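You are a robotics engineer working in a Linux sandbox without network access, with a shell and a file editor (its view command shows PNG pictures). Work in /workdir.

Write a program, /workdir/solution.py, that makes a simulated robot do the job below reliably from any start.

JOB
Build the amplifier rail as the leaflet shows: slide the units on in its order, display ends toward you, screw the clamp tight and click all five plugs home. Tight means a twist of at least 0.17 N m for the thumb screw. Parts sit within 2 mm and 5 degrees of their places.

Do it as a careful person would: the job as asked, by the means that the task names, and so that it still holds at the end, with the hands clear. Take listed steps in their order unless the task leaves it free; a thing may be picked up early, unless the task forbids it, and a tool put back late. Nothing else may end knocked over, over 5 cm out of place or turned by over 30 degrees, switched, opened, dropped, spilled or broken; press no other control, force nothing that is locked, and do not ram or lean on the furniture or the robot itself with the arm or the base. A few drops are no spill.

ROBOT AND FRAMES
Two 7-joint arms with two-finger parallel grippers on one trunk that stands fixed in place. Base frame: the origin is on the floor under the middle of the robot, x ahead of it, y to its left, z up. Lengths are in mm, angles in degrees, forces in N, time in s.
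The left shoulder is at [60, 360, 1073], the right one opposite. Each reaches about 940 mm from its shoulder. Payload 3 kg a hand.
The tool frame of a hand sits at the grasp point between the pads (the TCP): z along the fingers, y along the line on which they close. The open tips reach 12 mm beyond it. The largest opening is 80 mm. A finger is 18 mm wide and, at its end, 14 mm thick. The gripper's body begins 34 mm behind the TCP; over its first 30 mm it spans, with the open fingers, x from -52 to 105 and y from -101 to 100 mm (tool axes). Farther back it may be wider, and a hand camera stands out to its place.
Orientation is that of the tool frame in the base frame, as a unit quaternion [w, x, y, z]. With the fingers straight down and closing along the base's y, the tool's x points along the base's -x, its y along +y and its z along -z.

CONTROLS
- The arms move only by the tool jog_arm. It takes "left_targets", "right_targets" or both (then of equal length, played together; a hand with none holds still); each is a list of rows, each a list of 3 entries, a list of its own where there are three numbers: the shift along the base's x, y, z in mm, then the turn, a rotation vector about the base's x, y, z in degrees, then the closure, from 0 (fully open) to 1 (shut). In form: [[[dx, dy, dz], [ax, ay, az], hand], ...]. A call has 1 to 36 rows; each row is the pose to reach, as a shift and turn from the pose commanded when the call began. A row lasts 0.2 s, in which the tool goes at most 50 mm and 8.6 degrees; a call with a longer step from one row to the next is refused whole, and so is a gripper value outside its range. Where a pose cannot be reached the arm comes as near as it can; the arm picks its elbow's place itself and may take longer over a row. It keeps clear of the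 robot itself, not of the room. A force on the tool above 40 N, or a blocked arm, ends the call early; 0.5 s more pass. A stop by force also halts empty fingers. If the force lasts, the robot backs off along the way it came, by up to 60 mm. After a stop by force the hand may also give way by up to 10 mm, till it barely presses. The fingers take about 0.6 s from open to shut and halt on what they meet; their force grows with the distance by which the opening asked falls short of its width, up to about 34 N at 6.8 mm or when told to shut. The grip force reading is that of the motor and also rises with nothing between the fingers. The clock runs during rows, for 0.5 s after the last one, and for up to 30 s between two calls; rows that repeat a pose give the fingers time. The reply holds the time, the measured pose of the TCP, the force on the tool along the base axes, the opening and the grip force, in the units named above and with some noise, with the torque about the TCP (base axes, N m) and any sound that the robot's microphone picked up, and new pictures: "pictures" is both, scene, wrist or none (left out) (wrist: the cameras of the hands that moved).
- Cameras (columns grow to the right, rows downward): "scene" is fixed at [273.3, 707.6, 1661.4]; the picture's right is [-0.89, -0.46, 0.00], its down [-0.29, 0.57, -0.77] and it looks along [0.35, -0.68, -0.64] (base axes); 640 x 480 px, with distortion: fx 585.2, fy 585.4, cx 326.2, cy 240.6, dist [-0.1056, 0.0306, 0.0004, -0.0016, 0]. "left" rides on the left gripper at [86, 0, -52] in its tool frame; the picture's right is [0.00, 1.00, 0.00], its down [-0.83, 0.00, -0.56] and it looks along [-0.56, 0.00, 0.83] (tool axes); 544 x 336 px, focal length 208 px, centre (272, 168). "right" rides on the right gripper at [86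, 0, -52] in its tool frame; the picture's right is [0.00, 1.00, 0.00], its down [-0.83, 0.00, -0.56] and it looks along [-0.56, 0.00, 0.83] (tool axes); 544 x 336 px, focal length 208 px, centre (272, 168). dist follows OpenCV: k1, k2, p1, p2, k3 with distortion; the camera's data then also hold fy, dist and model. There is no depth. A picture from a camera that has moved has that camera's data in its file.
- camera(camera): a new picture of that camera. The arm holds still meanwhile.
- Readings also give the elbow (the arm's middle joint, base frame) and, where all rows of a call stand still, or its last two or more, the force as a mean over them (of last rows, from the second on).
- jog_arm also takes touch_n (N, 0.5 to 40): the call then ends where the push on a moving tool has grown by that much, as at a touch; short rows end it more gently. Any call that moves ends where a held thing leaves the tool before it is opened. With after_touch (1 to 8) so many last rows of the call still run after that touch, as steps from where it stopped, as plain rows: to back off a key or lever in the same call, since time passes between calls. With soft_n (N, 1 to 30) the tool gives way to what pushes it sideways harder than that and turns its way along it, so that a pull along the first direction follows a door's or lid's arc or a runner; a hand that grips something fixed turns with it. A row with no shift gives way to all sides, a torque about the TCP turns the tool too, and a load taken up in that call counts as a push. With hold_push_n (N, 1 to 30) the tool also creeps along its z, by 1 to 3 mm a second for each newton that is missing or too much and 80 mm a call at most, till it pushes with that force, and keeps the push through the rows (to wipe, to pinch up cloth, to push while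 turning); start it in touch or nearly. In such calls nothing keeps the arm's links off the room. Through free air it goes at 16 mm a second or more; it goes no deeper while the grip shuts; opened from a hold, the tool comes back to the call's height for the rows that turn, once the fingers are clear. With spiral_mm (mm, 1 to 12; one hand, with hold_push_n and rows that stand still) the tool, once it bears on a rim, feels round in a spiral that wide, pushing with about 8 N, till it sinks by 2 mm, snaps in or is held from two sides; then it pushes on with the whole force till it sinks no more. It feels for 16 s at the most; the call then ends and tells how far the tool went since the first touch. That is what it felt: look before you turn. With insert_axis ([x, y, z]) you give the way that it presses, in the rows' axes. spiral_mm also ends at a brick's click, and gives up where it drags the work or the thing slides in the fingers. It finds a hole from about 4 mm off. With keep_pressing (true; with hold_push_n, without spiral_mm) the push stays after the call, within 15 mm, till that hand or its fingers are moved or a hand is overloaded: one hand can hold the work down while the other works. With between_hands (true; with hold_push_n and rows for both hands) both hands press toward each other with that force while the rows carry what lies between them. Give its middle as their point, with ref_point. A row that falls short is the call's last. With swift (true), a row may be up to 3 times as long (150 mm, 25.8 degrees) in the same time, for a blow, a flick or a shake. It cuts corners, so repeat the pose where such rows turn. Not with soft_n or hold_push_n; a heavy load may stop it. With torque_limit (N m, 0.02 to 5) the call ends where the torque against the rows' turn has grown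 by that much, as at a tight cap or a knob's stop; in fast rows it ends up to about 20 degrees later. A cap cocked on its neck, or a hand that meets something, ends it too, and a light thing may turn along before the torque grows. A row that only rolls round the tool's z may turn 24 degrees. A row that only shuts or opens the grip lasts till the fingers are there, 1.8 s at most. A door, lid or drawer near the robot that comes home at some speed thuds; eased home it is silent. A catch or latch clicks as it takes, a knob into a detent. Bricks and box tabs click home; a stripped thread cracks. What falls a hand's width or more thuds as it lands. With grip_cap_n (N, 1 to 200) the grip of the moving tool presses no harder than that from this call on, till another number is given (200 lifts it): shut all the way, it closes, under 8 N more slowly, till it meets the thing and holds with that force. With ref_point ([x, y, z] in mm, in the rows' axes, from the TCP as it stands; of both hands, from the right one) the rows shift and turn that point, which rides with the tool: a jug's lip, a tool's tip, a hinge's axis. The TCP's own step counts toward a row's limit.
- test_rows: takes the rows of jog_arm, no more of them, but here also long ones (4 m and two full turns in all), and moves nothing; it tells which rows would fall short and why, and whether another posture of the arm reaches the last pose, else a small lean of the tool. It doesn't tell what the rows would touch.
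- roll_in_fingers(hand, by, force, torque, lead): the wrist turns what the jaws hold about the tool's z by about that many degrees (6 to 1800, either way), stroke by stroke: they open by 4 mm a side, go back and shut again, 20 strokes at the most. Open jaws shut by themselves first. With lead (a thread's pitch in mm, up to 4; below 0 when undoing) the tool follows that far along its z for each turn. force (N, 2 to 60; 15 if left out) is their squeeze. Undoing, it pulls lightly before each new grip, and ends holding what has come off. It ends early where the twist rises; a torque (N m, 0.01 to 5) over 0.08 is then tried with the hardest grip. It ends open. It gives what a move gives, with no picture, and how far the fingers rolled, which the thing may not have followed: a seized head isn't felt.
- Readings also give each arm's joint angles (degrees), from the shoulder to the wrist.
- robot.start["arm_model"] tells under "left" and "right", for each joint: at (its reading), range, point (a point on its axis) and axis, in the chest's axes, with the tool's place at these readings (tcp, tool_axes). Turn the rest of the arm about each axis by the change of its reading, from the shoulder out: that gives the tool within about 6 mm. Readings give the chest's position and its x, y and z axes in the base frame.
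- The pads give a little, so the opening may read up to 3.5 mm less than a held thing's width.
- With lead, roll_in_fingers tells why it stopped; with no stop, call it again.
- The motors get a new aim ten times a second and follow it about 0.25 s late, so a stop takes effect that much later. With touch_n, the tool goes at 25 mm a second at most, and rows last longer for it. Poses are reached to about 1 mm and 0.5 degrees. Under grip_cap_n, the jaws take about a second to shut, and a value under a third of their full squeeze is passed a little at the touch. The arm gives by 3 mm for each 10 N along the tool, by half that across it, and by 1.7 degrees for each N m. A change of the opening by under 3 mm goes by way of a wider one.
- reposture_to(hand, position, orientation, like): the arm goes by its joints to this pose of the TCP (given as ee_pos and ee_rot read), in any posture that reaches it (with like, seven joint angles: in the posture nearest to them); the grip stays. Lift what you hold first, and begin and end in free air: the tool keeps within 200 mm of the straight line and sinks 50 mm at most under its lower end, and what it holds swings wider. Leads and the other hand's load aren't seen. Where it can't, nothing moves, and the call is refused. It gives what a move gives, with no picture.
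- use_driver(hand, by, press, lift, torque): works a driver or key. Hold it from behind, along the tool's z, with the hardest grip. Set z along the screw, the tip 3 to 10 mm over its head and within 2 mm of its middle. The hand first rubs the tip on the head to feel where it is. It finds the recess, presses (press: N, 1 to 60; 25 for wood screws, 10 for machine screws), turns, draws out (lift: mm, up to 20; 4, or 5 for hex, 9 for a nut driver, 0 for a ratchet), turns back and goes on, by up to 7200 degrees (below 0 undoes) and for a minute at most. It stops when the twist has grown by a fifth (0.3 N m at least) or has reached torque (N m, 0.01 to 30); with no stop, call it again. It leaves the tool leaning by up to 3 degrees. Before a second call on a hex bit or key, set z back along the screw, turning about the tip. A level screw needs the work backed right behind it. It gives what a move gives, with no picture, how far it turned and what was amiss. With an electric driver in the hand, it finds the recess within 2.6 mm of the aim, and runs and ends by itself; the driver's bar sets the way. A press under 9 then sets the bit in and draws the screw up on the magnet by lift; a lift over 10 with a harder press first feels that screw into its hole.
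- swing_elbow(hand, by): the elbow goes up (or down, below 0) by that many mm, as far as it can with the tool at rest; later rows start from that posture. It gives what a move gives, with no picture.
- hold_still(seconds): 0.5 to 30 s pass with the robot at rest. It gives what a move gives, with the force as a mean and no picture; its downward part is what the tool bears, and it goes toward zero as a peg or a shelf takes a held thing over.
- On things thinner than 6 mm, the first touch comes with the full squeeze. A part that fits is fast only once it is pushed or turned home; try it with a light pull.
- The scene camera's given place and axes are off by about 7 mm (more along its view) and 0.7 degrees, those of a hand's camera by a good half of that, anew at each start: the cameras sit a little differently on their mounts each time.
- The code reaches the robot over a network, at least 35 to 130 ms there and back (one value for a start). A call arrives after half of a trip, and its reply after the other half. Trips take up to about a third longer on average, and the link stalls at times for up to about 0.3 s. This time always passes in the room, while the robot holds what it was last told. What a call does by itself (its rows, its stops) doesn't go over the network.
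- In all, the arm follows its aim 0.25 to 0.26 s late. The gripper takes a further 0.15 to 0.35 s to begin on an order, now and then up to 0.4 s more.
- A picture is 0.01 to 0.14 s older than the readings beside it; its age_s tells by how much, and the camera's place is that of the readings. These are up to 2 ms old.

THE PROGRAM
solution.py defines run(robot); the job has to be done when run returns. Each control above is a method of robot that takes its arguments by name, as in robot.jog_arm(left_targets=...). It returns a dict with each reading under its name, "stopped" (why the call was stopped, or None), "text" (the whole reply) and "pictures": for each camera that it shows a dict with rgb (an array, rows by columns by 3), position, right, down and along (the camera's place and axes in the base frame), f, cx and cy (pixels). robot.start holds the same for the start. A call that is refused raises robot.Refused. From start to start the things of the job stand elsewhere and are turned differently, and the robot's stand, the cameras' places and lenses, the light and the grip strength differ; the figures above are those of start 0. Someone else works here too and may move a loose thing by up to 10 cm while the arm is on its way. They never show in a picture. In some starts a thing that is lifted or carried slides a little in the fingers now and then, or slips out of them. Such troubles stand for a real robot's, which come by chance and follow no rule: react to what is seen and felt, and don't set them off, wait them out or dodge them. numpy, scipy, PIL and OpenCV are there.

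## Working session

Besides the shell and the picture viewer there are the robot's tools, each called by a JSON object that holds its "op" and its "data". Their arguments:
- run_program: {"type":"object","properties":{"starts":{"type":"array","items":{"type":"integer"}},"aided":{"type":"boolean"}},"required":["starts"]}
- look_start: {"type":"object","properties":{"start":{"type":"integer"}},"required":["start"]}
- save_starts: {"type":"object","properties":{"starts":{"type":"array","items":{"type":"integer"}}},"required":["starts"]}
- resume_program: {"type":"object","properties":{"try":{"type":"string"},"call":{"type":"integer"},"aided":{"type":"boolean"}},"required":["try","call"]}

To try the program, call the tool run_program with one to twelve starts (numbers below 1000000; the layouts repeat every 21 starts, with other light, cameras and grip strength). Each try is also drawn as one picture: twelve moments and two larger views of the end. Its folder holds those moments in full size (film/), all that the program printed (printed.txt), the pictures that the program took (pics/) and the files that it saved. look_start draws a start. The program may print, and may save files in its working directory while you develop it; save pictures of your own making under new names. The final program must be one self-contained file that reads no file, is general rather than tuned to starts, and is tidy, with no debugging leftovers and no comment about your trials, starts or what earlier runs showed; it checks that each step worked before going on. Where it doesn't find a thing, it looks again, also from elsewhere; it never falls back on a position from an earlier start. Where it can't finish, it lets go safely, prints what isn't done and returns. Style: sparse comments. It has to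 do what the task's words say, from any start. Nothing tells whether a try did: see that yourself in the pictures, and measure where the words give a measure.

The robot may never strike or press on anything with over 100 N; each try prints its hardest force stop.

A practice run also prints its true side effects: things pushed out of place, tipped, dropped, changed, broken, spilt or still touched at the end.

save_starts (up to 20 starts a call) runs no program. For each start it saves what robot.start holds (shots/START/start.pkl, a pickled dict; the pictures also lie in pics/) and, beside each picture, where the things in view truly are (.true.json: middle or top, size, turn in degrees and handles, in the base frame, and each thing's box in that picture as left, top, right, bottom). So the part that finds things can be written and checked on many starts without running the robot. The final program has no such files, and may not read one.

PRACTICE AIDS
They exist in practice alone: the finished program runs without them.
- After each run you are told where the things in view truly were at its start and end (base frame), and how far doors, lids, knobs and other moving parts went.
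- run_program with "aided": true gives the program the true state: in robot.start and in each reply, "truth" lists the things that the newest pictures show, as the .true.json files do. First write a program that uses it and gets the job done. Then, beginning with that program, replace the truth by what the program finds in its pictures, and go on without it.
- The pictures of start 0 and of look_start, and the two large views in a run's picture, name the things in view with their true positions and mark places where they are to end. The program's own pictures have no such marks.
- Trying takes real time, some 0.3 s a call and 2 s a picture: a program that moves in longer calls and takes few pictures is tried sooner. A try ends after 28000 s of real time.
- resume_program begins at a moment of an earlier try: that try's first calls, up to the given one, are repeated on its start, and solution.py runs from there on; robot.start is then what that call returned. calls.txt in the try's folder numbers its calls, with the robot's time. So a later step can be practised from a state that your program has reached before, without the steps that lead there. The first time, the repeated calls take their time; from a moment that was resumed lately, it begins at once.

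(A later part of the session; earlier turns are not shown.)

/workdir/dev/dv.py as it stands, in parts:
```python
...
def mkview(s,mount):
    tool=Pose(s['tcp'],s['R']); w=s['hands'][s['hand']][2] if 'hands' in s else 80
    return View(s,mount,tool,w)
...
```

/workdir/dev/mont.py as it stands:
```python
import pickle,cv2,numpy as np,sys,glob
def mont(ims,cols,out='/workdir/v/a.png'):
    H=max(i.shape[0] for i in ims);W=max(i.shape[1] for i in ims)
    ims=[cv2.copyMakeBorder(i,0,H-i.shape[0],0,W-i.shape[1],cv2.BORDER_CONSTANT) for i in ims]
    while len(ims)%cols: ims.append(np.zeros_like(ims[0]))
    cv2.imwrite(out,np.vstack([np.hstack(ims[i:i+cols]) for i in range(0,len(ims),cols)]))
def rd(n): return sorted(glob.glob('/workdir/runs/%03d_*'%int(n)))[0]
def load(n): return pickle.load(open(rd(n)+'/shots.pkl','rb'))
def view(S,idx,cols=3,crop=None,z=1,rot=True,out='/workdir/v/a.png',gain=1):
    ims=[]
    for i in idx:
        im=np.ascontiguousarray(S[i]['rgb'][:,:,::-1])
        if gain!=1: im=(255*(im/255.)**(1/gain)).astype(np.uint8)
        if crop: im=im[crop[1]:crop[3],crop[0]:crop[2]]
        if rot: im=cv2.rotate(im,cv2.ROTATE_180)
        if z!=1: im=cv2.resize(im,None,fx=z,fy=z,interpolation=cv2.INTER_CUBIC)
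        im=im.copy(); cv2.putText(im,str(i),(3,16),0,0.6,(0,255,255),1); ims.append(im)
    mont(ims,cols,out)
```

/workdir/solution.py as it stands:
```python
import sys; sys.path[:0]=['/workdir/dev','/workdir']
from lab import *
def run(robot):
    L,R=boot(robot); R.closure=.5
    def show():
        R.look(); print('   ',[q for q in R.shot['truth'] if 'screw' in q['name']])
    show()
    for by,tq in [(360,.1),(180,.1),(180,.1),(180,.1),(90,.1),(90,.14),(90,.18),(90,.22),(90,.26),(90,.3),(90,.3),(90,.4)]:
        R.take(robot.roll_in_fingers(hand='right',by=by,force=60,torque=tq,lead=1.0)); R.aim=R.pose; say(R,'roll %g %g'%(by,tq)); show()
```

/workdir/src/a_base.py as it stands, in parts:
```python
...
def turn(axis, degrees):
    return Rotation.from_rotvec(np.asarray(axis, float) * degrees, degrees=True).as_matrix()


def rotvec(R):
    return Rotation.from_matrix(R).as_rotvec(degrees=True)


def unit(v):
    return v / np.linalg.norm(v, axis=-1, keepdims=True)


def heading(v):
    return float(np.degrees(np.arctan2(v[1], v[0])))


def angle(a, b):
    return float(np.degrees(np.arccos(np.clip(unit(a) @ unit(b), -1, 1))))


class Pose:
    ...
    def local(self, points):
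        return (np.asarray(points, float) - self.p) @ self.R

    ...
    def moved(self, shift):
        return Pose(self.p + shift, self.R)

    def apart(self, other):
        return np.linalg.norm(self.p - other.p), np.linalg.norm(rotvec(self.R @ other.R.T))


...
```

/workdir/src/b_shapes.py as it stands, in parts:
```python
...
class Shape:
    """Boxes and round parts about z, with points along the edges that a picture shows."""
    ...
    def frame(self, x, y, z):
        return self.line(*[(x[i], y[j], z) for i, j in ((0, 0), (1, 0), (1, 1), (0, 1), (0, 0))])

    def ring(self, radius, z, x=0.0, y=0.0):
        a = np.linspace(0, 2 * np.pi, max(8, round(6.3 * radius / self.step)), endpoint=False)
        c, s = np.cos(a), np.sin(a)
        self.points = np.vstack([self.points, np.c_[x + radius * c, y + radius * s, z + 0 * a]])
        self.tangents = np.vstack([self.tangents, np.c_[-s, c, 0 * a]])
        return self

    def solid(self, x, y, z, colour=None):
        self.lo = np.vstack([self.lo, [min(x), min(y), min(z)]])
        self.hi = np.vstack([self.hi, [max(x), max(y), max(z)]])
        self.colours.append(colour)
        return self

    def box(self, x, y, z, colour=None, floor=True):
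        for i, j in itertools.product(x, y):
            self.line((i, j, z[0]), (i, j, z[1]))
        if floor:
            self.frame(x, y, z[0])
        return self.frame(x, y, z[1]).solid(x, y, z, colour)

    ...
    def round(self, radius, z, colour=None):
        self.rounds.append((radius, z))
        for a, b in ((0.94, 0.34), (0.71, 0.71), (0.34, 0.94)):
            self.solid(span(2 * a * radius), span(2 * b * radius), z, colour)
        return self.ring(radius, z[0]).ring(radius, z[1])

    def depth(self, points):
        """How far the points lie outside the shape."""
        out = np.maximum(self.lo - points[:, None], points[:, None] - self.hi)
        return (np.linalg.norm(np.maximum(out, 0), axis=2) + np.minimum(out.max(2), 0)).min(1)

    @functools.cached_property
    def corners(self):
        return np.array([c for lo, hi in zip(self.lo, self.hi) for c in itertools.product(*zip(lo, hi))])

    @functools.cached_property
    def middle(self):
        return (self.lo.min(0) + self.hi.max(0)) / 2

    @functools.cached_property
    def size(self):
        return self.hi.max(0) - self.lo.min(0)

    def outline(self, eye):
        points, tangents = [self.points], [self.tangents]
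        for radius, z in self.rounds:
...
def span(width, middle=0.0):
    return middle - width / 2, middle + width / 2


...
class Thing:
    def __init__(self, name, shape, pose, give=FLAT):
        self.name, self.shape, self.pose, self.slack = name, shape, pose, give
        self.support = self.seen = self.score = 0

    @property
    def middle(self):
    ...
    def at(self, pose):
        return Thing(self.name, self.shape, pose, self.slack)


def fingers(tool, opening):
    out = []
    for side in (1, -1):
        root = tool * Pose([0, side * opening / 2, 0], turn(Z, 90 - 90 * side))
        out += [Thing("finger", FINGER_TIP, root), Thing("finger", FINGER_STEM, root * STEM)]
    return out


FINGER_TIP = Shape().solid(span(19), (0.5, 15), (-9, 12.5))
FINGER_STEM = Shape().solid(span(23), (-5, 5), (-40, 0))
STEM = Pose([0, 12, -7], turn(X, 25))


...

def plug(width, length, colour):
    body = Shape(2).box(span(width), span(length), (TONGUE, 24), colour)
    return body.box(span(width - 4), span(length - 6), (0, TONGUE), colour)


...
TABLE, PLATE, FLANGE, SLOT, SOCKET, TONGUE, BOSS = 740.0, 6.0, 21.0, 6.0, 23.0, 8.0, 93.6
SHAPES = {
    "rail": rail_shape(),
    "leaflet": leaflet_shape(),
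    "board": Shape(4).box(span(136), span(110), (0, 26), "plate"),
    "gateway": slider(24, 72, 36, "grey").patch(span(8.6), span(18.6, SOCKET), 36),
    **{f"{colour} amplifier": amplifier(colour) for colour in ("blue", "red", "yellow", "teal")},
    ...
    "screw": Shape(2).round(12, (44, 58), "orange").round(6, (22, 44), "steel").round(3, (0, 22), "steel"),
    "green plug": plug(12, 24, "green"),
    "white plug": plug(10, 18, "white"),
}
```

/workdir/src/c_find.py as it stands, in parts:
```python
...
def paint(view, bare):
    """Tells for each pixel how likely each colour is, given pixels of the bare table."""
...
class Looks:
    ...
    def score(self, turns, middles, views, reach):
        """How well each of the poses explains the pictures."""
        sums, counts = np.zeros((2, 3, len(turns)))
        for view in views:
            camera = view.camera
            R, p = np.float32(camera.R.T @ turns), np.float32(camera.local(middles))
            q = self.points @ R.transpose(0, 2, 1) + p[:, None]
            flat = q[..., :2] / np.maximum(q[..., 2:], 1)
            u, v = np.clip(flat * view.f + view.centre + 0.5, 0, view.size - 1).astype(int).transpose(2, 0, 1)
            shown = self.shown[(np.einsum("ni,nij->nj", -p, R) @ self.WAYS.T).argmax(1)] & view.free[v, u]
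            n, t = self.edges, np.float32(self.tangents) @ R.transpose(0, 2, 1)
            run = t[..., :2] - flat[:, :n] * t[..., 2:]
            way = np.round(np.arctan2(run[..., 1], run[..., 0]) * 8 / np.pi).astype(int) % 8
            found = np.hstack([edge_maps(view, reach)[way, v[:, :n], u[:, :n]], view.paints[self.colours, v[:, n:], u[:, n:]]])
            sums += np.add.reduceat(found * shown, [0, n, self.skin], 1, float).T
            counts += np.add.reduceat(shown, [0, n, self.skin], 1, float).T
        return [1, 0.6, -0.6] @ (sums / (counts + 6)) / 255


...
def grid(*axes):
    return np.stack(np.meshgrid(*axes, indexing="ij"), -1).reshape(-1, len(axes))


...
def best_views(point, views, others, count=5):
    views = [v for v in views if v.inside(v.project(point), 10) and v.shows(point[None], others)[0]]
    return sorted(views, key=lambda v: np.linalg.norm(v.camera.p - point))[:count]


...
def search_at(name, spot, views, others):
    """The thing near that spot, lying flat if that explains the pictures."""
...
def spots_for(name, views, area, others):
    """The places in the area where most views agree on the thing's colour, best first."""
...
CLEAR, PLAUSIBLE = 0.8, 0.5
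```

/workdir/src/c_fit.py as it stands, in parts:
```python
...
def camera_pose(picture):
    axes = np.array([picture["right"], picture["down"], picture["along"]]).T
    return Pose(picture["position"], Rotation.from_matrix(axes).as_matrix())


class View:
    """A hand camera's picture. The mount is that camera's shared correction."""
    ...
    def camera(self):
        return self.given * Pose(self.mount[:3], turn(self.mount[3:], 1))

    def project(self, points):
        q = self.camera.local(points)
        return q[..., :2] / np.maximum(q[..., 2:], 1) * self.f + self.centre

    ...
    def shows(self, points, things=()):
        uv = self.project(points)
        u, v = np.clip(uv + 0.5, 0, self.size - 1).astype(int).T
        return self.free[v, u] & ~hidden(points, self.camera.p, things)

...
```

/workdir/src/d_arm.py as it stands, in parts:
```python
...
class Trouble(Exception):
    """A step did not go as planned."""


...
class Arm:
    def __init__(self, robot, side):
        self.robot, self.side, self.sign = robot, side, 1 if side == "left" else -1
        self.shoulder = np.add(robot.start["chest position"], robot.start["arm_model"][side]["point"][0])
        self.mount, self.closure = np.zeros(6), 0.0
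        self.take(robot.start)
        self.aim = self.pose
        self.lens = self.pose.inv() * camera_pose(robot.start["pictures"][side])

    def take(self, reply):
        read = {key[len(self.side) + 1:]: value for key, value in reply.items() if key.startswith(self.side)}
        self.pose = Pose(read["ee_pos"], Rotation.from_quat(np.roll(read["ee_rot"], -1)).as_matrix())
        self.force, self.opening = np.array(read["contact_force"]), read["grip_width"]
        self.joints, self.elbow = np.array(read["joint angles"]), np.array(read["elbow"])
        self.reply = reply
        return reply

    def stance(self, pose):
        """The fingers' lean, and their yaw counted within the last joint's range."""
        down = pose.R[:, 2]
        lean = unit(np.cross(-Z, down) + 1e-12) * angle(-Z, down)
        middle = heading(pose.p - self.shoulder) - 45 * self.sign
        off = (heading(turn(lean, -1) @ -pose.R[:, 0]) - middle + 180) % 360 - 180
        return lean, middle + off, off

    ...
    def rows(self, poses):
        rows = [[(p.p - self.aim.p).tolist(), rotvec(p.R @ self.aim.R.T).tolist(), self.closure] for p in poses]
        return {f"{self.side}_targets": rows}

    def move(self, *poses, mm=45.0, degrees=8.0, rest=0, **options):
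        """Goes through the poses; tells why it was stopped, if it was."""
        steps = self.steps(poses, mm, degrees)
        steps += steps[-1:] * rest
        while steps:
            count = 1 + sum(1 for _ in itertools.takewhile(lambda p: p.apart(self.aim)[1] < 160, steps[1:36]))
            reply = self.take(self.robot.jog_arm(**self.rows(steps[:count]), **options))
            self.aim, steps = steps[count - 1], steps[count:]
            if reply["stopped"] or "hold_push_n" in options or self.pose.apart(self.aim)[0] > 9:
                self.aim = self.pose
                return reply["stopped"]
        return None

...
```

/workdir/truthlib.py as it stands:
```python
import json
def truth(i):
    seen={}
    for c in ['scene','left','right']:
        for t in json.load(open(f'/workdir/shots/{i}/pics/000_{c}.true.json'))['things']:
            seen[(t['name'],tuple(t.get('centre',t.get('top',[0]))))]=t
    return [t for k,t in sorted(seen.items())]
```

```bash
cd /workdir/dev; cat > /tmp/t.py <<'E'
import sys; sys.path[:0]=['/workdir/dev','/workdir']
from dv import *
S=load(10); print([(i,s.get('name'),s['hand']) for i,s in enumerate(S)])
M={'right':np.array([.44,-2.55,.71,.05,-.15,.03]),'left':np.array([-1.88,-.56,4.01,-.11,.06,.09])}
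T=[t for t in truthlib.truth(3) if 'plug' in t['name'] and 'board' not in t['name']]
print(T)
ims=[]
for t in T:
    c=np.array(t['centre']); V=[mkview(s,M[s['hand']]) for s in S]; V=best_views(c,V,[],3)
    for v in V:
        uv=v.project(c); d=np.linalg.norm(v.camera.p-c); h=int(22*208/d)
        im=cv2.getRectSubPix(v.rgb,(2*h,2*h),tuple(uv)); ims.append(cv2.rotate(cv2.resize(im[...,::-1].astype(np.uint8),(300,300),interpolation=cv2.INTER_CUBIC),cv2.ROTATE_180))
mont(ims,5)
E
python /tmp/t.py | cut -c1-700
```

```text
[(0, 'rail', 'left'), (1, 'rail', 'left'), (2, 'rail', 'left'), (3, 'rail', 'left'), (4, 'tp', 'left'), (5, 'tp', 'left'), (6, 'tp', 'left'), (7, 'tp', 'left'), (8, 'scr', 'left'), (9, 'scr', 'left'), (10, 'scr', 'left'), (11, 'scr', 'left'), (12, 'board', 'left'), (13, 'board', 'left'), (14, 'plug', 'right'), (15, 'plug', 'right'), (16, 'plug', 'right'), (17, 'plug', 'right'), (18, 'end', 'right'), (19, 'end', 'right'), (20, 'end', 'right'), (21, 'end', 'right'), (22, 'scr', 'right'), (23, 'scr', 'right'), (24, 'scr', 'right')]
[{'name': 'amplifier plug', 'centre': [577.0, -85.0, 752.0], 'size': [10.0, 18.0, 24.0], 'yaw': -143.0, 'tilt': 0, 'foot_top_z': [740.0, 764.0], 'box': [465, 139, 484, 151]}, {'name': 'amplifier plug', 'centre': [688.0, -114.0, 758.0], 'size': [10.0, 18.0, 24.0], 'yaw': -109.0, 'tilt': 0, 'foot_top_z': [746.0, 770.0], 'box': [429, 184, 443, 197]}, {'name': 'amplifier plug', 'centre': [794.0, -156.0, 752.0], 'size': [10.0, 18.0, 24.0], 'yaw': 0.0, 'tilt': 0, 'foot_top_z': [740.0, 764.0], 'box': [394, 216, 405, 226]}, {'name': 'amplifier plug', 'centre': [807.0, 72.0, 752.0], 'size': [10.0, 18.0, 24.0], 'yaw': -90.0, 'tilt': 0, 'foot_top_z': [740.0, 764.0], 'box': [480, 219, 494, 230]}, {'name
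```

View /workdir/v/a.png

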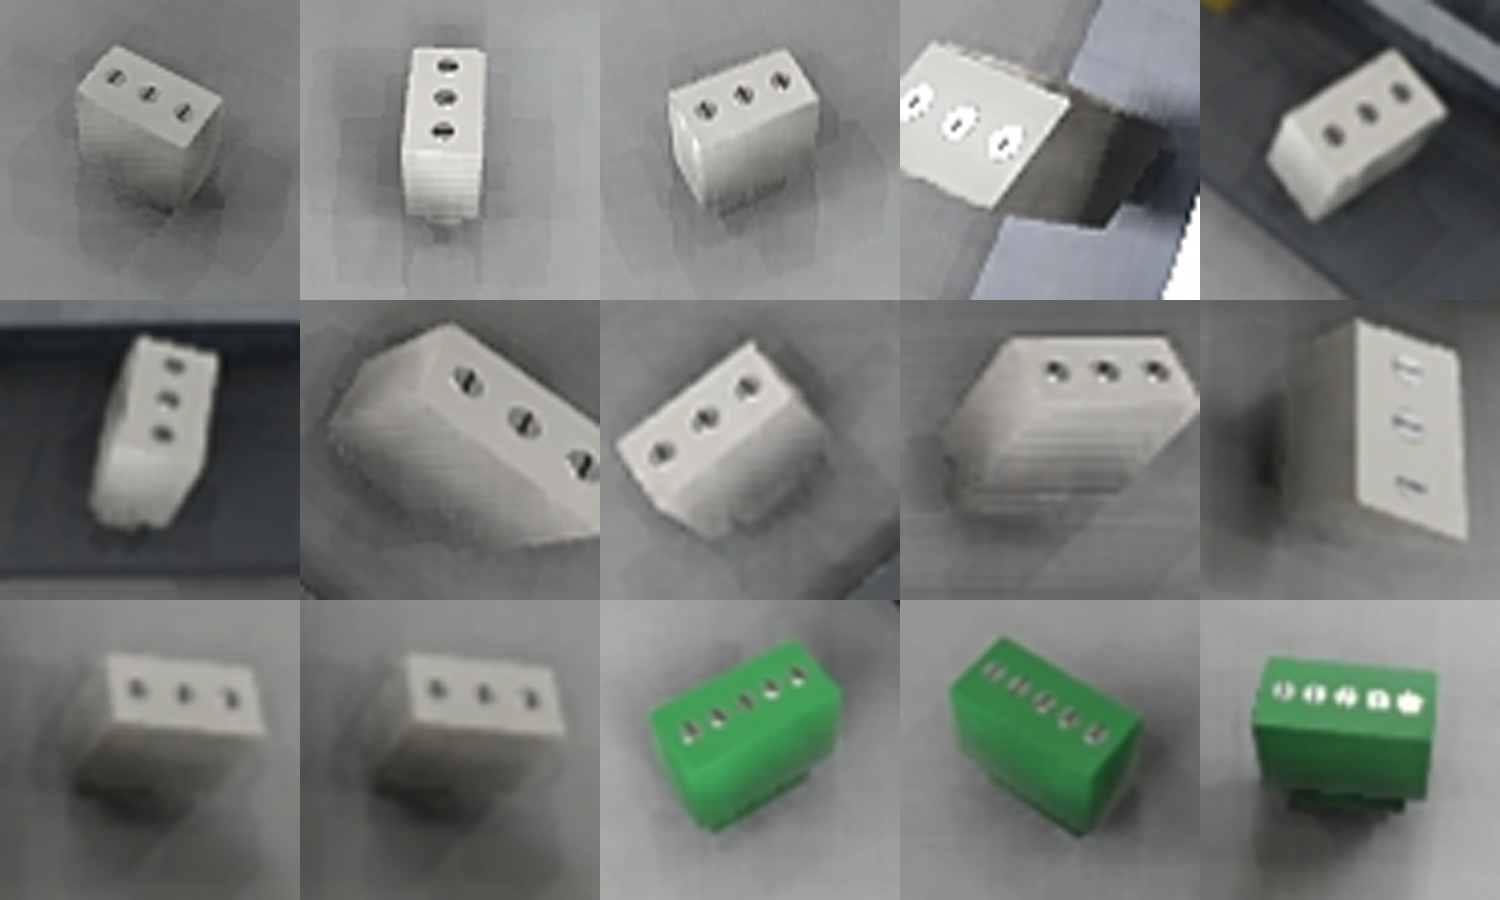

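```bash
cd /workdir; git init -q . 2>/dev/null; git mv -k src/c_find.py src/d_find.py 2>/dev/null; [ -f src/c_find.py ] && mv src/c_find.py src/d_find.py; mv src/d_arm.py src/e_arm.py
cat > .gitignore <<'E'
runs/
shots/
pics/
start0/
v/
__pycache__/
*.pkl
E
python - <<'E'
s=open('src/b_shapes.py').read()
s=s.replace('''    @functools.cached_property
    def middle(self):
        return (self.lo''','''    @functools.cached_property
    def probes(self):
        return np.vstack([self.points, self.corners])

    @functools.cached_property
    def middle(self):
        return (self.lo''')
s=s.replace('''FINGER_TIP = Shape().solid(span(19), (0.5, 15), (-9, 12.5))
FINGER_STEM = Shape().solid(span(23), (-5, 5), (-40, 0))
STEM = Pose([0, 12, -7], turn(X, 25))
''','''FINGER_TIP = Shape(3).box(span(18), (0, 14.5), (-9, 12))
FINGER_STEM = Shape(4).box(span(22), (-5, 5), (-40, 0))
STEM = Pose([0, 11, -7], turn(X, 25))
HAND = (Shape(6).box(span(54), span(202), (-112, -35)).box((-53, -27), span(34), (-83, -46))
        .box((27, 92), span(26), (-105, -76)))
CAMERA = Shape(6).box(span(25), span(27), span(27))
CAMERA_PLACE = Pose([94.3, 0, -66.2], turn(Y, -34))
DOT = Shape().solid(span(1), span(1), span(1))
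''')
s=s.replace('''def plug(width, length, colour):
    body = Shape(2).box(span(width), span(length), (TONGUE, 24), colour)
''','''def plug(width, length, colour, screws):
    body = Shape(2).box(span(width), span(length), (TONGUE, 24), colour)
    for y in screws:
        body.ring(1.3, 24, 0, y)
''')
s=s.replace('plug(12, 24, "green")','plug(12, 24, "green", (-8, -4, 0, 4, 8))').replace('plug(10, 18, "white")','plug(10, 18, "white", (-5, 0, 5))')
s=s.replace('''        self.support = self.seen = self.score = 0
''','''        self.support = self.seen = self.score = 0
        self.sure = False
''')
s+='''
# The bench and the walls around it, in the rail's frame.
BENCH = Shape().solid((-387, 613), (-225, 375), (-40, 0))
WALLS = (Shape().solid((613, 700), (-900, 450), (0, 1500)).solid((-900, 700), (375, 450), (0, 1500))
         .solid((491, 613), (-480, -335), (0, 1500)))
'''
open('src/b_shapes.py','w').write(s)
E
cat > src/e_arm.py <<'E'


# ---------------------------------------------------------------- arms

class Trouble(Exception):
    """A step did not go as planned."""


def pointing(yaw, lean=(0, 0, 0)):
    return turn(lean, 1) @ turn(Z, yaw) @ DOWN


class Arm:
    def __init__(self, robot, side):
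        self.robot, self.side, self.sign = robot, side, 1 if side == "left" else -1
        self.shoulder = np.add(robot.start["chest position"], robot.start["arm_model"][side]["point"][0])
        self.mount, self.closure = np.zeros(6), 0.0
        self.load = self.hold = None
        self.take(robot.start)
        self.aim = self.pose
        self.lens = self.pose.inv() * camera_pose(robot.start["pictures"][side])
        self.home = Pose([350, 500, 1000] if side == "left" else [500, -370, 980], DOWN)

    def take(self, reply):
        read = {key[len(self.side) + 1:]: value for key, value in reply.items() if key.startswith(self.side)}
        self.pose = Pose(read["ee_pos"], Rotation.from_quat(np.roll(read["ee_rot"], -1)).as_matrix())
        self.force, self.opening = np.array(read["contact_force"]), read["grip_width"]
        self.joints, self.elbow = np.array(read["joint angles"]), np.array(read["elbow"])
        self.text = reply["text"]
        return reply

    def stance(self, pose):
        """The fingers' lean, and their yaw counted within the last joint's range."""
        down = pose.R[:, 2]
        lean = unit(np.cross(-Z, down) + 1e-12) * angle(-Z, down)
        middle = heading(pose.p - self.shoulder) - 45 * self.sign
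        off = (heading(turn(lean, -1) @ -pose.R[:, 0]) - middle + 180) % 360 - 180
        return lean, middle + off, off

    def wrist(self, pose):
        """About where the wrist is, how far from the shoulder, and which way the forearm runs from it."""
        wrist = pose(88 * unit(pose.local(self.shoulder) * [1, 1, 0]) - 207 * Z)
        way = self.shoulder - wrist
        stretch = np.linalg.norm(way)
        rise = np.degrees(np.arccos(min(1.0, (393 ** 2 - 326 ** 2 + stretch ** 2) / (2 * 393 * stretch))))
        return wrist, stretch, turn(unit(np.cross(way, Z)), rise) @ way / stretch

    def reaches(self, pose):
        _, stretch, forearm = self.wrist(pose)
        return 250 < stretch < 712 and abs(self.stance(pose)[2]) < 150 and angle(forearm, -pose.R[:, 2]) > 15

    def pieces(self, pose, opening):
        """The pieces of the hand and forearm, each with the room that it needs."""
        wrist, _, forearm = self.wrist(pose)
        hand = [(Thing("hand", HAND, pose), 2), (Thing("hand", CAMERA, pose * CAMERA_PLACE), 2)]
        links = [pose(-160 * Z), pose(-220 * Z)] + [wrist + k * forearm for k in (0, 80, 160, 240)]
        return [(f, 0) for f in fingers(pose, opening)] + hand + [(Thing("arm", DOT, Pose(p)), 68) for p in links]

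    def steps(self, poses, mm=45.0, degrees=8.0):
        out = [self.aim]
        for goal in poses:
            a = out[-1]
            (lean0, yaw0, _), (lean1, yaw1, _) = self.stance(a), self.stance(goal)
            swing = np.hypot(np.linalg.norm(lean1 - lean0), yaw1 - yaw0) * 1.05
            count = int(max(1, np.ceil(np.linalg.norm(goal.p - a.p) / mm), np.ceil(swing / degrees)))
            for k in np.arange(1, count + 1) / count:
                R = pointing(yaw0 + k * (yaw1 - yaw0), lean0 + k * (lean1 - lean0))
                out.append(Pose(a.p + k * (goal.p - a.p), R))
        return out[1:]

    def rows(self, poses):
        rows = [[(p.p - self.aim.p).tolist(), rotvec(p.R @ self.aim.R.T).tolist(), self.closure] for p in poses]
        return {f"{self.side}_targets": rows}

    def move(self, *poses, mm=45.0, degrees=8.0, rest=0, **options):
        """Goes through the poses; tells why it was stopped, if it was."""
        steps = self.steps(poses, mm, degrees)
        steps += steps[-1:] * rest
        while steps:
            count = 1 + sum(1 for _ in itertools.takewhile(lambda p: p.apart(self.aim)[1] < 160, steps[1:36]))
            stopped = self.take(self.robot.jog_arm(**self.rows(steps[:count]), **options))["stopped"]
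            self.aim, steps = steps[count - 1], steps[count:]
            if stopped or "hold_push_n" in options or max(self.pose.apart(self.aim)) > 10:
                self.aim = self.pose
                return stopped or "the arm fell short"
        return None

    def go(self, *poses, **options):
        stopped = self.move(*poses, **options)
        if stopped:
            raise Trouble(stopped)

    def true(self, pose):
        """The aim that leads to the pose if the arm stays as far off its aim as it is now."""
        return Pose(pose.p + self.aim.p - self.pose.p, pose.R @ self.pose.R.T @ self.aim.R)

    def grip(self, opening):
        self.closure = float(np.clip(1 - opening / 80, 0, 1))
        self.move(self.aim, rest=2)

    def tuck(self):
        """Swings the elbow in toward the trunk."""
        like = self.joints + self.sign * np.array([-25, 0, 40, 0, -30, 0, 0])
        turned = np.roll(Rotation.from_matrix(self.aim.R).as_quat(), 1)
        self.take(self.robot.reposture_to(hand=self.side, position=self.aim.p.tolist(),
                                          orientation=turned.tolist(), like=like.tolist()))
        self.aim = self.pose

    def look(self):
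        picture = self.robot.camera(camera=self.side)["pictures"][self.side]
        self.pose = camera_pose(picture) * self.lens.inv()
        return View(picture, self.mount, self.pose, self.opening)
E
cat > src/f_plan.py <<'E'


# ---------------------------------------------------------------- room and grips

EXTRA_ROOM = {"leaflet": 8, "walls": 12}
PAD = grid(np.linspace(-8, 8, 9), [0], np.linspace(-5.5, 11, 9))
HULL = np.vstack([FINGER_TIP.corners * [1, 0, 1], HAND.corners, CAMERA_PLACE(CAMERA.corners)])
HULL_ROOM = np.where(np.arange(len(HULL)) < 8, 1.3, 4.0)


def gap(a, b, beyond=30.0):
    """The distance between two things, where it is under the given one."""
    ab = b.pose.inv() * a.pose
    if b.shape.depth(ab(a.shape.middle[None]))[0] - np.linalg.norm(a.shape.size) / 2 > beyond:
        return beyond
    return min(b.shape.depth(ab(a.shape.probes)).min(), a.shape.depth(ab.local(b.shape.probes)).min())


def in_the_way(pieces, things, margin):
    """The first of the things that leaves one of the pieces too little room."""
    for thing in things:
        for piece, room in pieces:
            room += margin + EXTRA_ROOM.get(thing.name, 0)
            if gap(piece, thing, room + 1) < room:
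                return thing
    return None


def fits(arm, tool, opening, things, margin):
    """Tells whether the hand can stand there, with that margin to its sides."""
    return (arm.reaches(tool) and not in_the_way(arm.pieces(tool.moved(3 * Z), opening), things, margin)
            and not in_the_way(arm.pieces(tool, opening), things, min(margin, 0.5)))


def headroom(R):
    """How high over a level surface the tool has to stay when it is turned like this."""
    return (HULL_ROOM - HULL @ R[2]).max()


class Grip:
    """The tool's pose in a part's frame, and the width between the pads."""

    def __init__(self, pose, width, cost=0.0):
        self.pose, self.width, self.cost = pose, width, cost

    def opening(self, margin):
        return min(80.0, self.width + 2 * max(margin, 1) + 3)


def blocks(part):
    """The blocks of a part that pads can pinch, with the axes to close along."""
    if part.name == "screw":
        return [(np.array([-3, -12, 44]), np.array([3, 12, 58]), [1]), (np.array([-3, -6, 22]), np.array([3, 6, 42]), [1])]
    return [(part.shape.lo[0], part.shape.hi[0], [0, 1, 2])]


def grips(part):
    """All ways to pinch the part where it lies, the safest first."""
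    out, base = [], part.pose(part.shape.points)[:, 2].min()
    for lo, hi, axes in blocks(part):
        middle, half = part.pose((lo + hi) / 2), (hi - lo) / 2
        for axis in axes:
            closing = part.pose.R[:, axis]
            if abs(closing[2]) > 0.65:
                continue
            along = unit(np.cross(closing, Z))
            up = np.cross(along, closing)
            shifts = np.linspace(-1, 1, 9) * (np.abs(along @ part.pose.R) @ half + 7)
            for lean, side in itertools.product((0, -15, 15, -30, 30, -40, 40, -45, 45, -50, 50, -55, 55), (1, -1)):
                down = turn(closing, lean) @ -up
                R = np.array([np.cross(side * closing, down), side * closing, down]).T
                lowest = max(3.0, (base + headroom(R) - middle[2]) / up[2])
                spots = middle + grid(shifts, lowest + np.array([0, 3, 7, 12])) @ [along, up]
                pads = part.pose.local(spots[:, None] + PAD @ R.T)
                touch = ((pads > lo) & (pads < hi)).all(2)
                for spot, pad, on in zip(spots, pads, touch):
                    if on.sum() >= 10:
                        lever = np.linalg.norm(pad[on].mean(0) - (lo + hi) / 2)
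                        cost = 25 / on.sum() + lever / 20 + (lean / 45) ** 2
                        out.append(Grip(part.pose.inv() * Pose(spot, R), 2 * half[axis], cost))
    return sorted(out, key=lambda grip: grip.cost)


def mounting_grips(name):
    """The grips with which a part can be put in its place."""
    if name == "screw":
        ways = [([3.5 * np.sin(np.radians(78.6)) * -1, 0, 51.7], lean) for lean in (-34, -40, -28)]
    elif "plug" in name:
        ways = [([x, 0, 22.5], lean) for lean in (0, -10, 10) for x in (-5, 5)]
    else:
        x, z = {"gateway": (0, 27), "clamp": (3, 17)}.get(name, (5, 27))
        ways = [([x, 0, z], lean) for lean in (0, 10)]
    width = SHAPES[name].size[1]
    return [Grip(Pose(spot, turn(Y, lean) @ pointing(yaw)), width) for spot, lean in ways for yaw in (180, 0)]
E
cat > src/g_bench.py <<'E'


# ---------------------------------------------------------------- the bench

PARTS = [name for name in SHAPES if name not in ("rail", "leaflet", "board")] + ["white plug"] * 3
# Where each hand looks from, in the rail's frame: x, y and yaw.
TOUR = {
    "right": [(30, -30, 20), (170, -20, 190), (120, 10, 240), (340, -40, 230), (300, -140, 70), (420, -70, 100),
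              (440, 70, 90), (300, 50, 30)],
    "left": [(-30, -130, 70), (-120, -20, -10), (-200, -60, -80), (-230, 40, 70), (-200, -130, 100), (-70, -90, 140)],
}


class Bench:
    """What is known about the things on the bench, and the moves that find out more."""

    def __init__(self, robot):
        self.robot, self.left, self.right = robot, Arm(robot, "left"), Arm(robot, "right")
        self.rail, self.room, self.fittings, self.mounted, self.loose = None, [], [], [], []

    @property
    def things(self):
        return self.fittings + self.mounted + self.loose

    def around(self, *but):
        return [thing for thing in self.things + self.room if thing not in but]

    # moving

    def blocked(self, arm, poses):
        things = [thing for thing in self.around() if thing.name in EXTRA_ROOM]
        for pose in arm.steps(poses, 30, 12):
            load = [(arm.load.at(pose * arm.hold.pose.inv()), 0)] if arm.load else []
            if arm.wrist(pose)[1] > 716 or in_the_way(arm.pieces(pose, arm.opening) + load, things, -3):
                return True
        return False

    def route(self, arm, goal):
        """A way up over everything, across and down, that keeps off the leaflet and the walls."""
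        tops = [thing.pose(thing.shape.corners)[:, 2].max() for thing in self.things if thing.name != "leaflet"]
        hull = np.vstack([HULL, arm.hold.pose.local(arm.load.shape.corners)]) if arm.load else HULL
        hang = max(-(hull @ pose.R[2]).min() for pose in arm.steps([goal], 1000, 15) + [arm.aim])
        height = max(tops + [TABLE + 45]) + 12 + hang
        ends = [Pose([*pose.p[:2], max(height, pose.p[2])], pose.R) for pose in (arm.aim, goal)]
        if not self.blocked(arm, ends):
            return ends + [goal]
        for limits in (((-150, -150), (400, 20)), ((0, -150), (300, -60))):
            inner = [Pose(self.rail.pose(np.clip(self.rail.pose.local(end.p), (*limits[0], 130), (*limits[1], 300))), end.R)
                     for end in ends]
            if not self.blocked(arm, [ends[0], *inner, ends[1]]):
                return [ends[0], *inner, ends[1], goal]
        raise Trouble("no free way for the hand")

    def travel(self, arm, goal):
        other = self.left if arm is self.right else self.right
        if goal is not arm.home and other.aim.apart(other.home)[0] > 40:
            self.travel(other, other.home)
        arm.go(*self.route(arm, goal), rest=1)

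    # looking

    def look(self, arm):
        view = arm.look()
        bare = grid(np.arange(-370, 600, 8), np.arange(-210, 130, 8), [0.2])
        bare = self.rail.pose(bare) if self.rail else grid(np.arange(560, 850, 8), np.arange(-500, 200, 8), [TABLE])
        bare = bare[view.shows(bare)]
        bare = bare[view.shows(bare, self.things)]
        if len(bare) < 20:
            raise Trouble("the bench is not in view")
        paint(view, view.project(bare))
        return view

    def tour(self, arm):
        for x, y, yaw in TOUR[arm.side]:
            pose = self.rail.pose * Pose([x, y, 160], pointing(yaw))
            while arm.wrist(pose)[1] > 700:
                pose = pose.moved(10 * unit((arm.shoulder - pose.p) * [1, 1, 0]))
            self.travel(arm, pose)
            yield self.look(arm)

    def find_rail(self):
        for x, y, yaw in ((600, -220, 0), (660, -280, 70), (620, -80, -40), (660, -150, 130)):
            self.travel(self.right, Pose([x, y, 920], pointing(yaw)))
            view = self.look(self.right)
            spots = spots_for("rail", [view], ((560, 950), (-500, 200)), [])
            found = [thing for _, spot in spots[:3] if (thing := search_at("rail", spot, [view], []))]
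            rail = max(found, key=lambda thing: thing.score, default=None)
            if rail and rail.score > PLAUSIBLE:
                self.rail, self.fittings = rail, [rail]
                self.room = [Thing("bench", BENCH, rail.pose), Thing("walls", WALLS, rail.pose)]
                return view
        raise Trouble("the rail was not found")

    def viewpoints(self, arm, target):
        """Poses that show the target from close by, with their drawbacks."""
        out = []
        for yaw in range(0, 360, 20):
            R = pointing(yaw)
            for height, back in itertools.product((45, 65, 95), (0, 50, 110)):
                eye = R @ arm.lens.p
                pose = Pose(target + height * Z + turn(Z, yaw) @ X * (0.55 * (-eye[2] - height) - back) - eye * [1, 1, 0], R)
                if pose.p[2] > TABLE + 54 and fits(arm, pose, 80, self.around(), 5):
                    out.append((height + back, pose))
                    break
        return out

    def close_views(self, target, count=2):
        """Pictures of the target from different sides."""
        arm = self.right
        if not arm.reaches(Pose(target + 10 * Z, DOWN)):
            arm = min((self.left, self.right), key=lambda a: np.linalg.norm(a.shoulder - target))
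        arm.closure = 0.0
        options, views, yaws = self.viewpoints(arm, target), [], []

        def drawback(option):
            yaw = arm.stance(option[1])[1]
            alike = sum(max(0, 100 - abs((yaw - used + 180) % 360 - 180)) for used in yaws)
            return option[0] + 1.5 * alike + 0.15 * abs(yaw - arm.stance(arm.aim)[1])

        for _ in range(min(count, len(options))):
            pose = min(options, key=drawback)[1]
            self.travel(arm, pose)
            views.append(self.look(arm))
            yaws.append(arm.stance(pose)[1])
        return views
E
cat > dev/hook.py <<'E'


# ======== development hooks (not part of the final program)
import pickle, time, sys
np.set_printoptions(suppress=True, linewidth=170)
LOG = []; TAG = ['']; TRUTH = {}
def _look(self):
    shot = self.robot.camera(camera=self.side); picture = shot["pictures"][self.side]
    self.pose = camera_pose(picture) * self.lens.inv()
    p = {k: picture[k] for k in ('position', 'right', 'down', 'along', 'f', 'cx', 'cy')}
    p.update(png=cv2.imencode('.png', picture['rgb'])[1], name=TAG[0], hand=self.side, tcp=self.pose.p, R=self.pose.R, truth=shot.get('truth'), opening=self.opening, mount=self.mount.copy(), elbow=self.elbow, joints=self.joints)
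    for q in shot.get('truth') or []:
        if 'size' in q: TRUTH[(q['name'], tuple(q['centre']))] = q
    LOG.append(p)
    with open('shots.pk', 'ab') as f: pickle.dump(p, f)
    return View(picture, self.mount, self.pose, self.opening)
Arm.look = _look
E
cat > dev/collect.py <<'E'
def run(robot):
    b = Bench(robot)
    b.travel(b.left, b.left.home); b.travel(b.right, b.right.home); b.right.tuck()
    TAG[0] = 'first'; b.find_rail(); print('rail', b.rail.pose.p.round(1), round(b.rail.score, 2), b.right.elbow)
    for arm in (b.right, b.left):
        TAG[0] = 'tour'; list(b.tour(arm))
    T = list(TRUTH.values())
    for q in T:
        c = np.array(q['centre'])
        if 'leaflet' in q['name']:
            b.fittings.append(Thing('leaflet', SHAPES['leaflet'], Pose([*c[:2], 740], turn(Z, q['yaw'])) * Pose([0, -98, 0], turn(X, -30))))
        elif 'board' in q['name']:
            b.fittings.append(Thing('board', SHAPES['board'], Pose([*c[:2], 740], turn(Z, q['yaw']))))
    P = [q for q in T if any(k in q['name'] for k in ('plug', 'unit', 'amplifier', 'clamp', 'screw')) and not any(k in q['name'] for k in ('board', 'leaflet'))]
    for q in P:
        b.loose.append(Thing('x', Shape().solid(span(40), span(40), (-5, q['foot_top_z'][1] - q['centre'][2])), Pose(q['centre'])))
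    for q in sorted(P, key=lambda q: -q['centre'][1]):
        if q['name'] == 'rail amplifier' and q['centre'][0] < 880 and q['centre'][1] > -550: continue
        TAG[0] = 'close %s %s' % (q['name'], q['centre'])
        try: b.close_views(np.array(q['centre'], float))
        except Trouble as e: print(TAG[0], e)
    print('elbow y min', min(p['elbow'][1] for p in LOG if p['hand'] == 'right') - b.rail.pose.p[1] + 613)
    r = b.right; r.aim = r.pose
    t = robot.test_rows(right_targets=[[[0, 0, 20], [0, 0, 0], 0], [[600, 0, 20], [0, 0, 0], 0]])
    if abs(b.rail.pose.p[1] + 87) < 20: open('test_rows.txt', 'w').write(repr(t))
E
cat > build.sh <<'E'
#!/bin/bash
# build.sh [extra files...] -> solution.py
cd /workdir; cat src/[a-z]_*.py "$@" > solution.py; python -m py_compile solution.py && wc -l solution.py
E
chmod +x build.sh; ./build.sh dev/hook.py dev/collect.py; git add -A; git commit -qm wip; python - <<'E'
import json; print([ (t['name']) for t in __import__('truthlib').truth(3)])
E
```

```text
985 solution.py
['amplifier plug', 'amplifier plug', 'amplifier plug', 'amplifier plug', 'amplifier rail leaflet', 'end clamp', 'end unit', 'gateway unit', 'plug board', 'rail amplifier', 'rail amplifier', 'rail amplifier', 'rail amplifier', 'terminal plug', 'thumb screw']bash: git: command not found
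bash: git: command not found
```

{"op": "run_program", "data": {"starts": [3], "aided": true}}

```text
start 3: the program ran to its end; ended at 146 s after 75 calls; force stops 0; side effects: none; picture: runs/023_start3/film.png
truly, at the start (base frame, mm): gateway unit middle [826.0, -518.0, 758.0], turned -6.0 degrees; rail amplifier middle [630.0, -412.0, 759.0], turned -140.0 degrees; rail amplifier middle [642.0, -323.0, 759.0], turned -178.0 degrees; rail amplifier middle [750.0, -460.0, 759.0], turned 111.0 degrees; rail amplifier middle [639.0, -201.0, 759.0], turned 101.0 degrees; end unit middle [794.0, -232.0, 758.0], turned -179.0 degrees; end clamp middle [579.0, -313.0, 750.0], turned 168.0 degrees; terminal plug middle [678.0, 162.0, 752.0], turned -177.0 degrees; amplifier plug middle [794.0, -156.0, 752.0], turned 0.0 degrees; amplifier plug middle [577.0, -85.0, 752.0], turned -143.0 degrees; amplifier plug middle [807.0, 72.0, 752.0], turned -90.0 degrees; amplifier plug middle [688.0, -114.0, 758.0], turned -109.0 degrees; thumb screw middle [790.0, -39.0, 748.0], turned -72.0 degrees; plug board middle [715.0, 52.0, 753.0], turned -90.0 degrees; amplifier rail leaflet middle [941.0, -160.0, 873.0], turned -88.0 degrees
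truly, at the end (base frame, mm): gateway unit middle [826.0, -518.0, 758.0], turned -6.0 degrees; rail amplifier middle [630.0, -412.0, 759.0], turned -140.0 degrees; rail amplifier middle [642.0, -323.0, 759.0], turned -178.0 degrees; rail amplifier middle [750.0, -460.0, 759.0], turned 111.0 degrees; rail amplifier middle [639.0, -201.0, 759.0], turned 101.0 degrees; end unit middle [794.0, -232.0, 758.0], turned -179.0 degrees; end clamp middle [579.0, -313.0, 750.0], turned 168.0 degrees; terminal plug middle [678.0, 162.0, 752.0], turned -177.0 degrees; amplifier plug middle [794.0, -156.0, 752.0], turned 0.0 degrees; amplifier plug middle [577.0, -85.0, 752.0], turned -143.0 degrees; amplifier plug middle [807.0, 72.0, 752.0], turned -90.0 degrees; amplifier plug middle [688.0, -114.0, 758.0], turned -109.0 degrees; thumb screw middle [790.0, -39.0, 748.0], turned -72.0 degrees; amplifier rail leaflet middle [941.0, -160.0, 873.0], turned -88.0 degrees
rail [728.1 -85.4 740. ] 0.69 [ 216.1 -326.3 1357.4]
elbow y min 253.9759010747607
```

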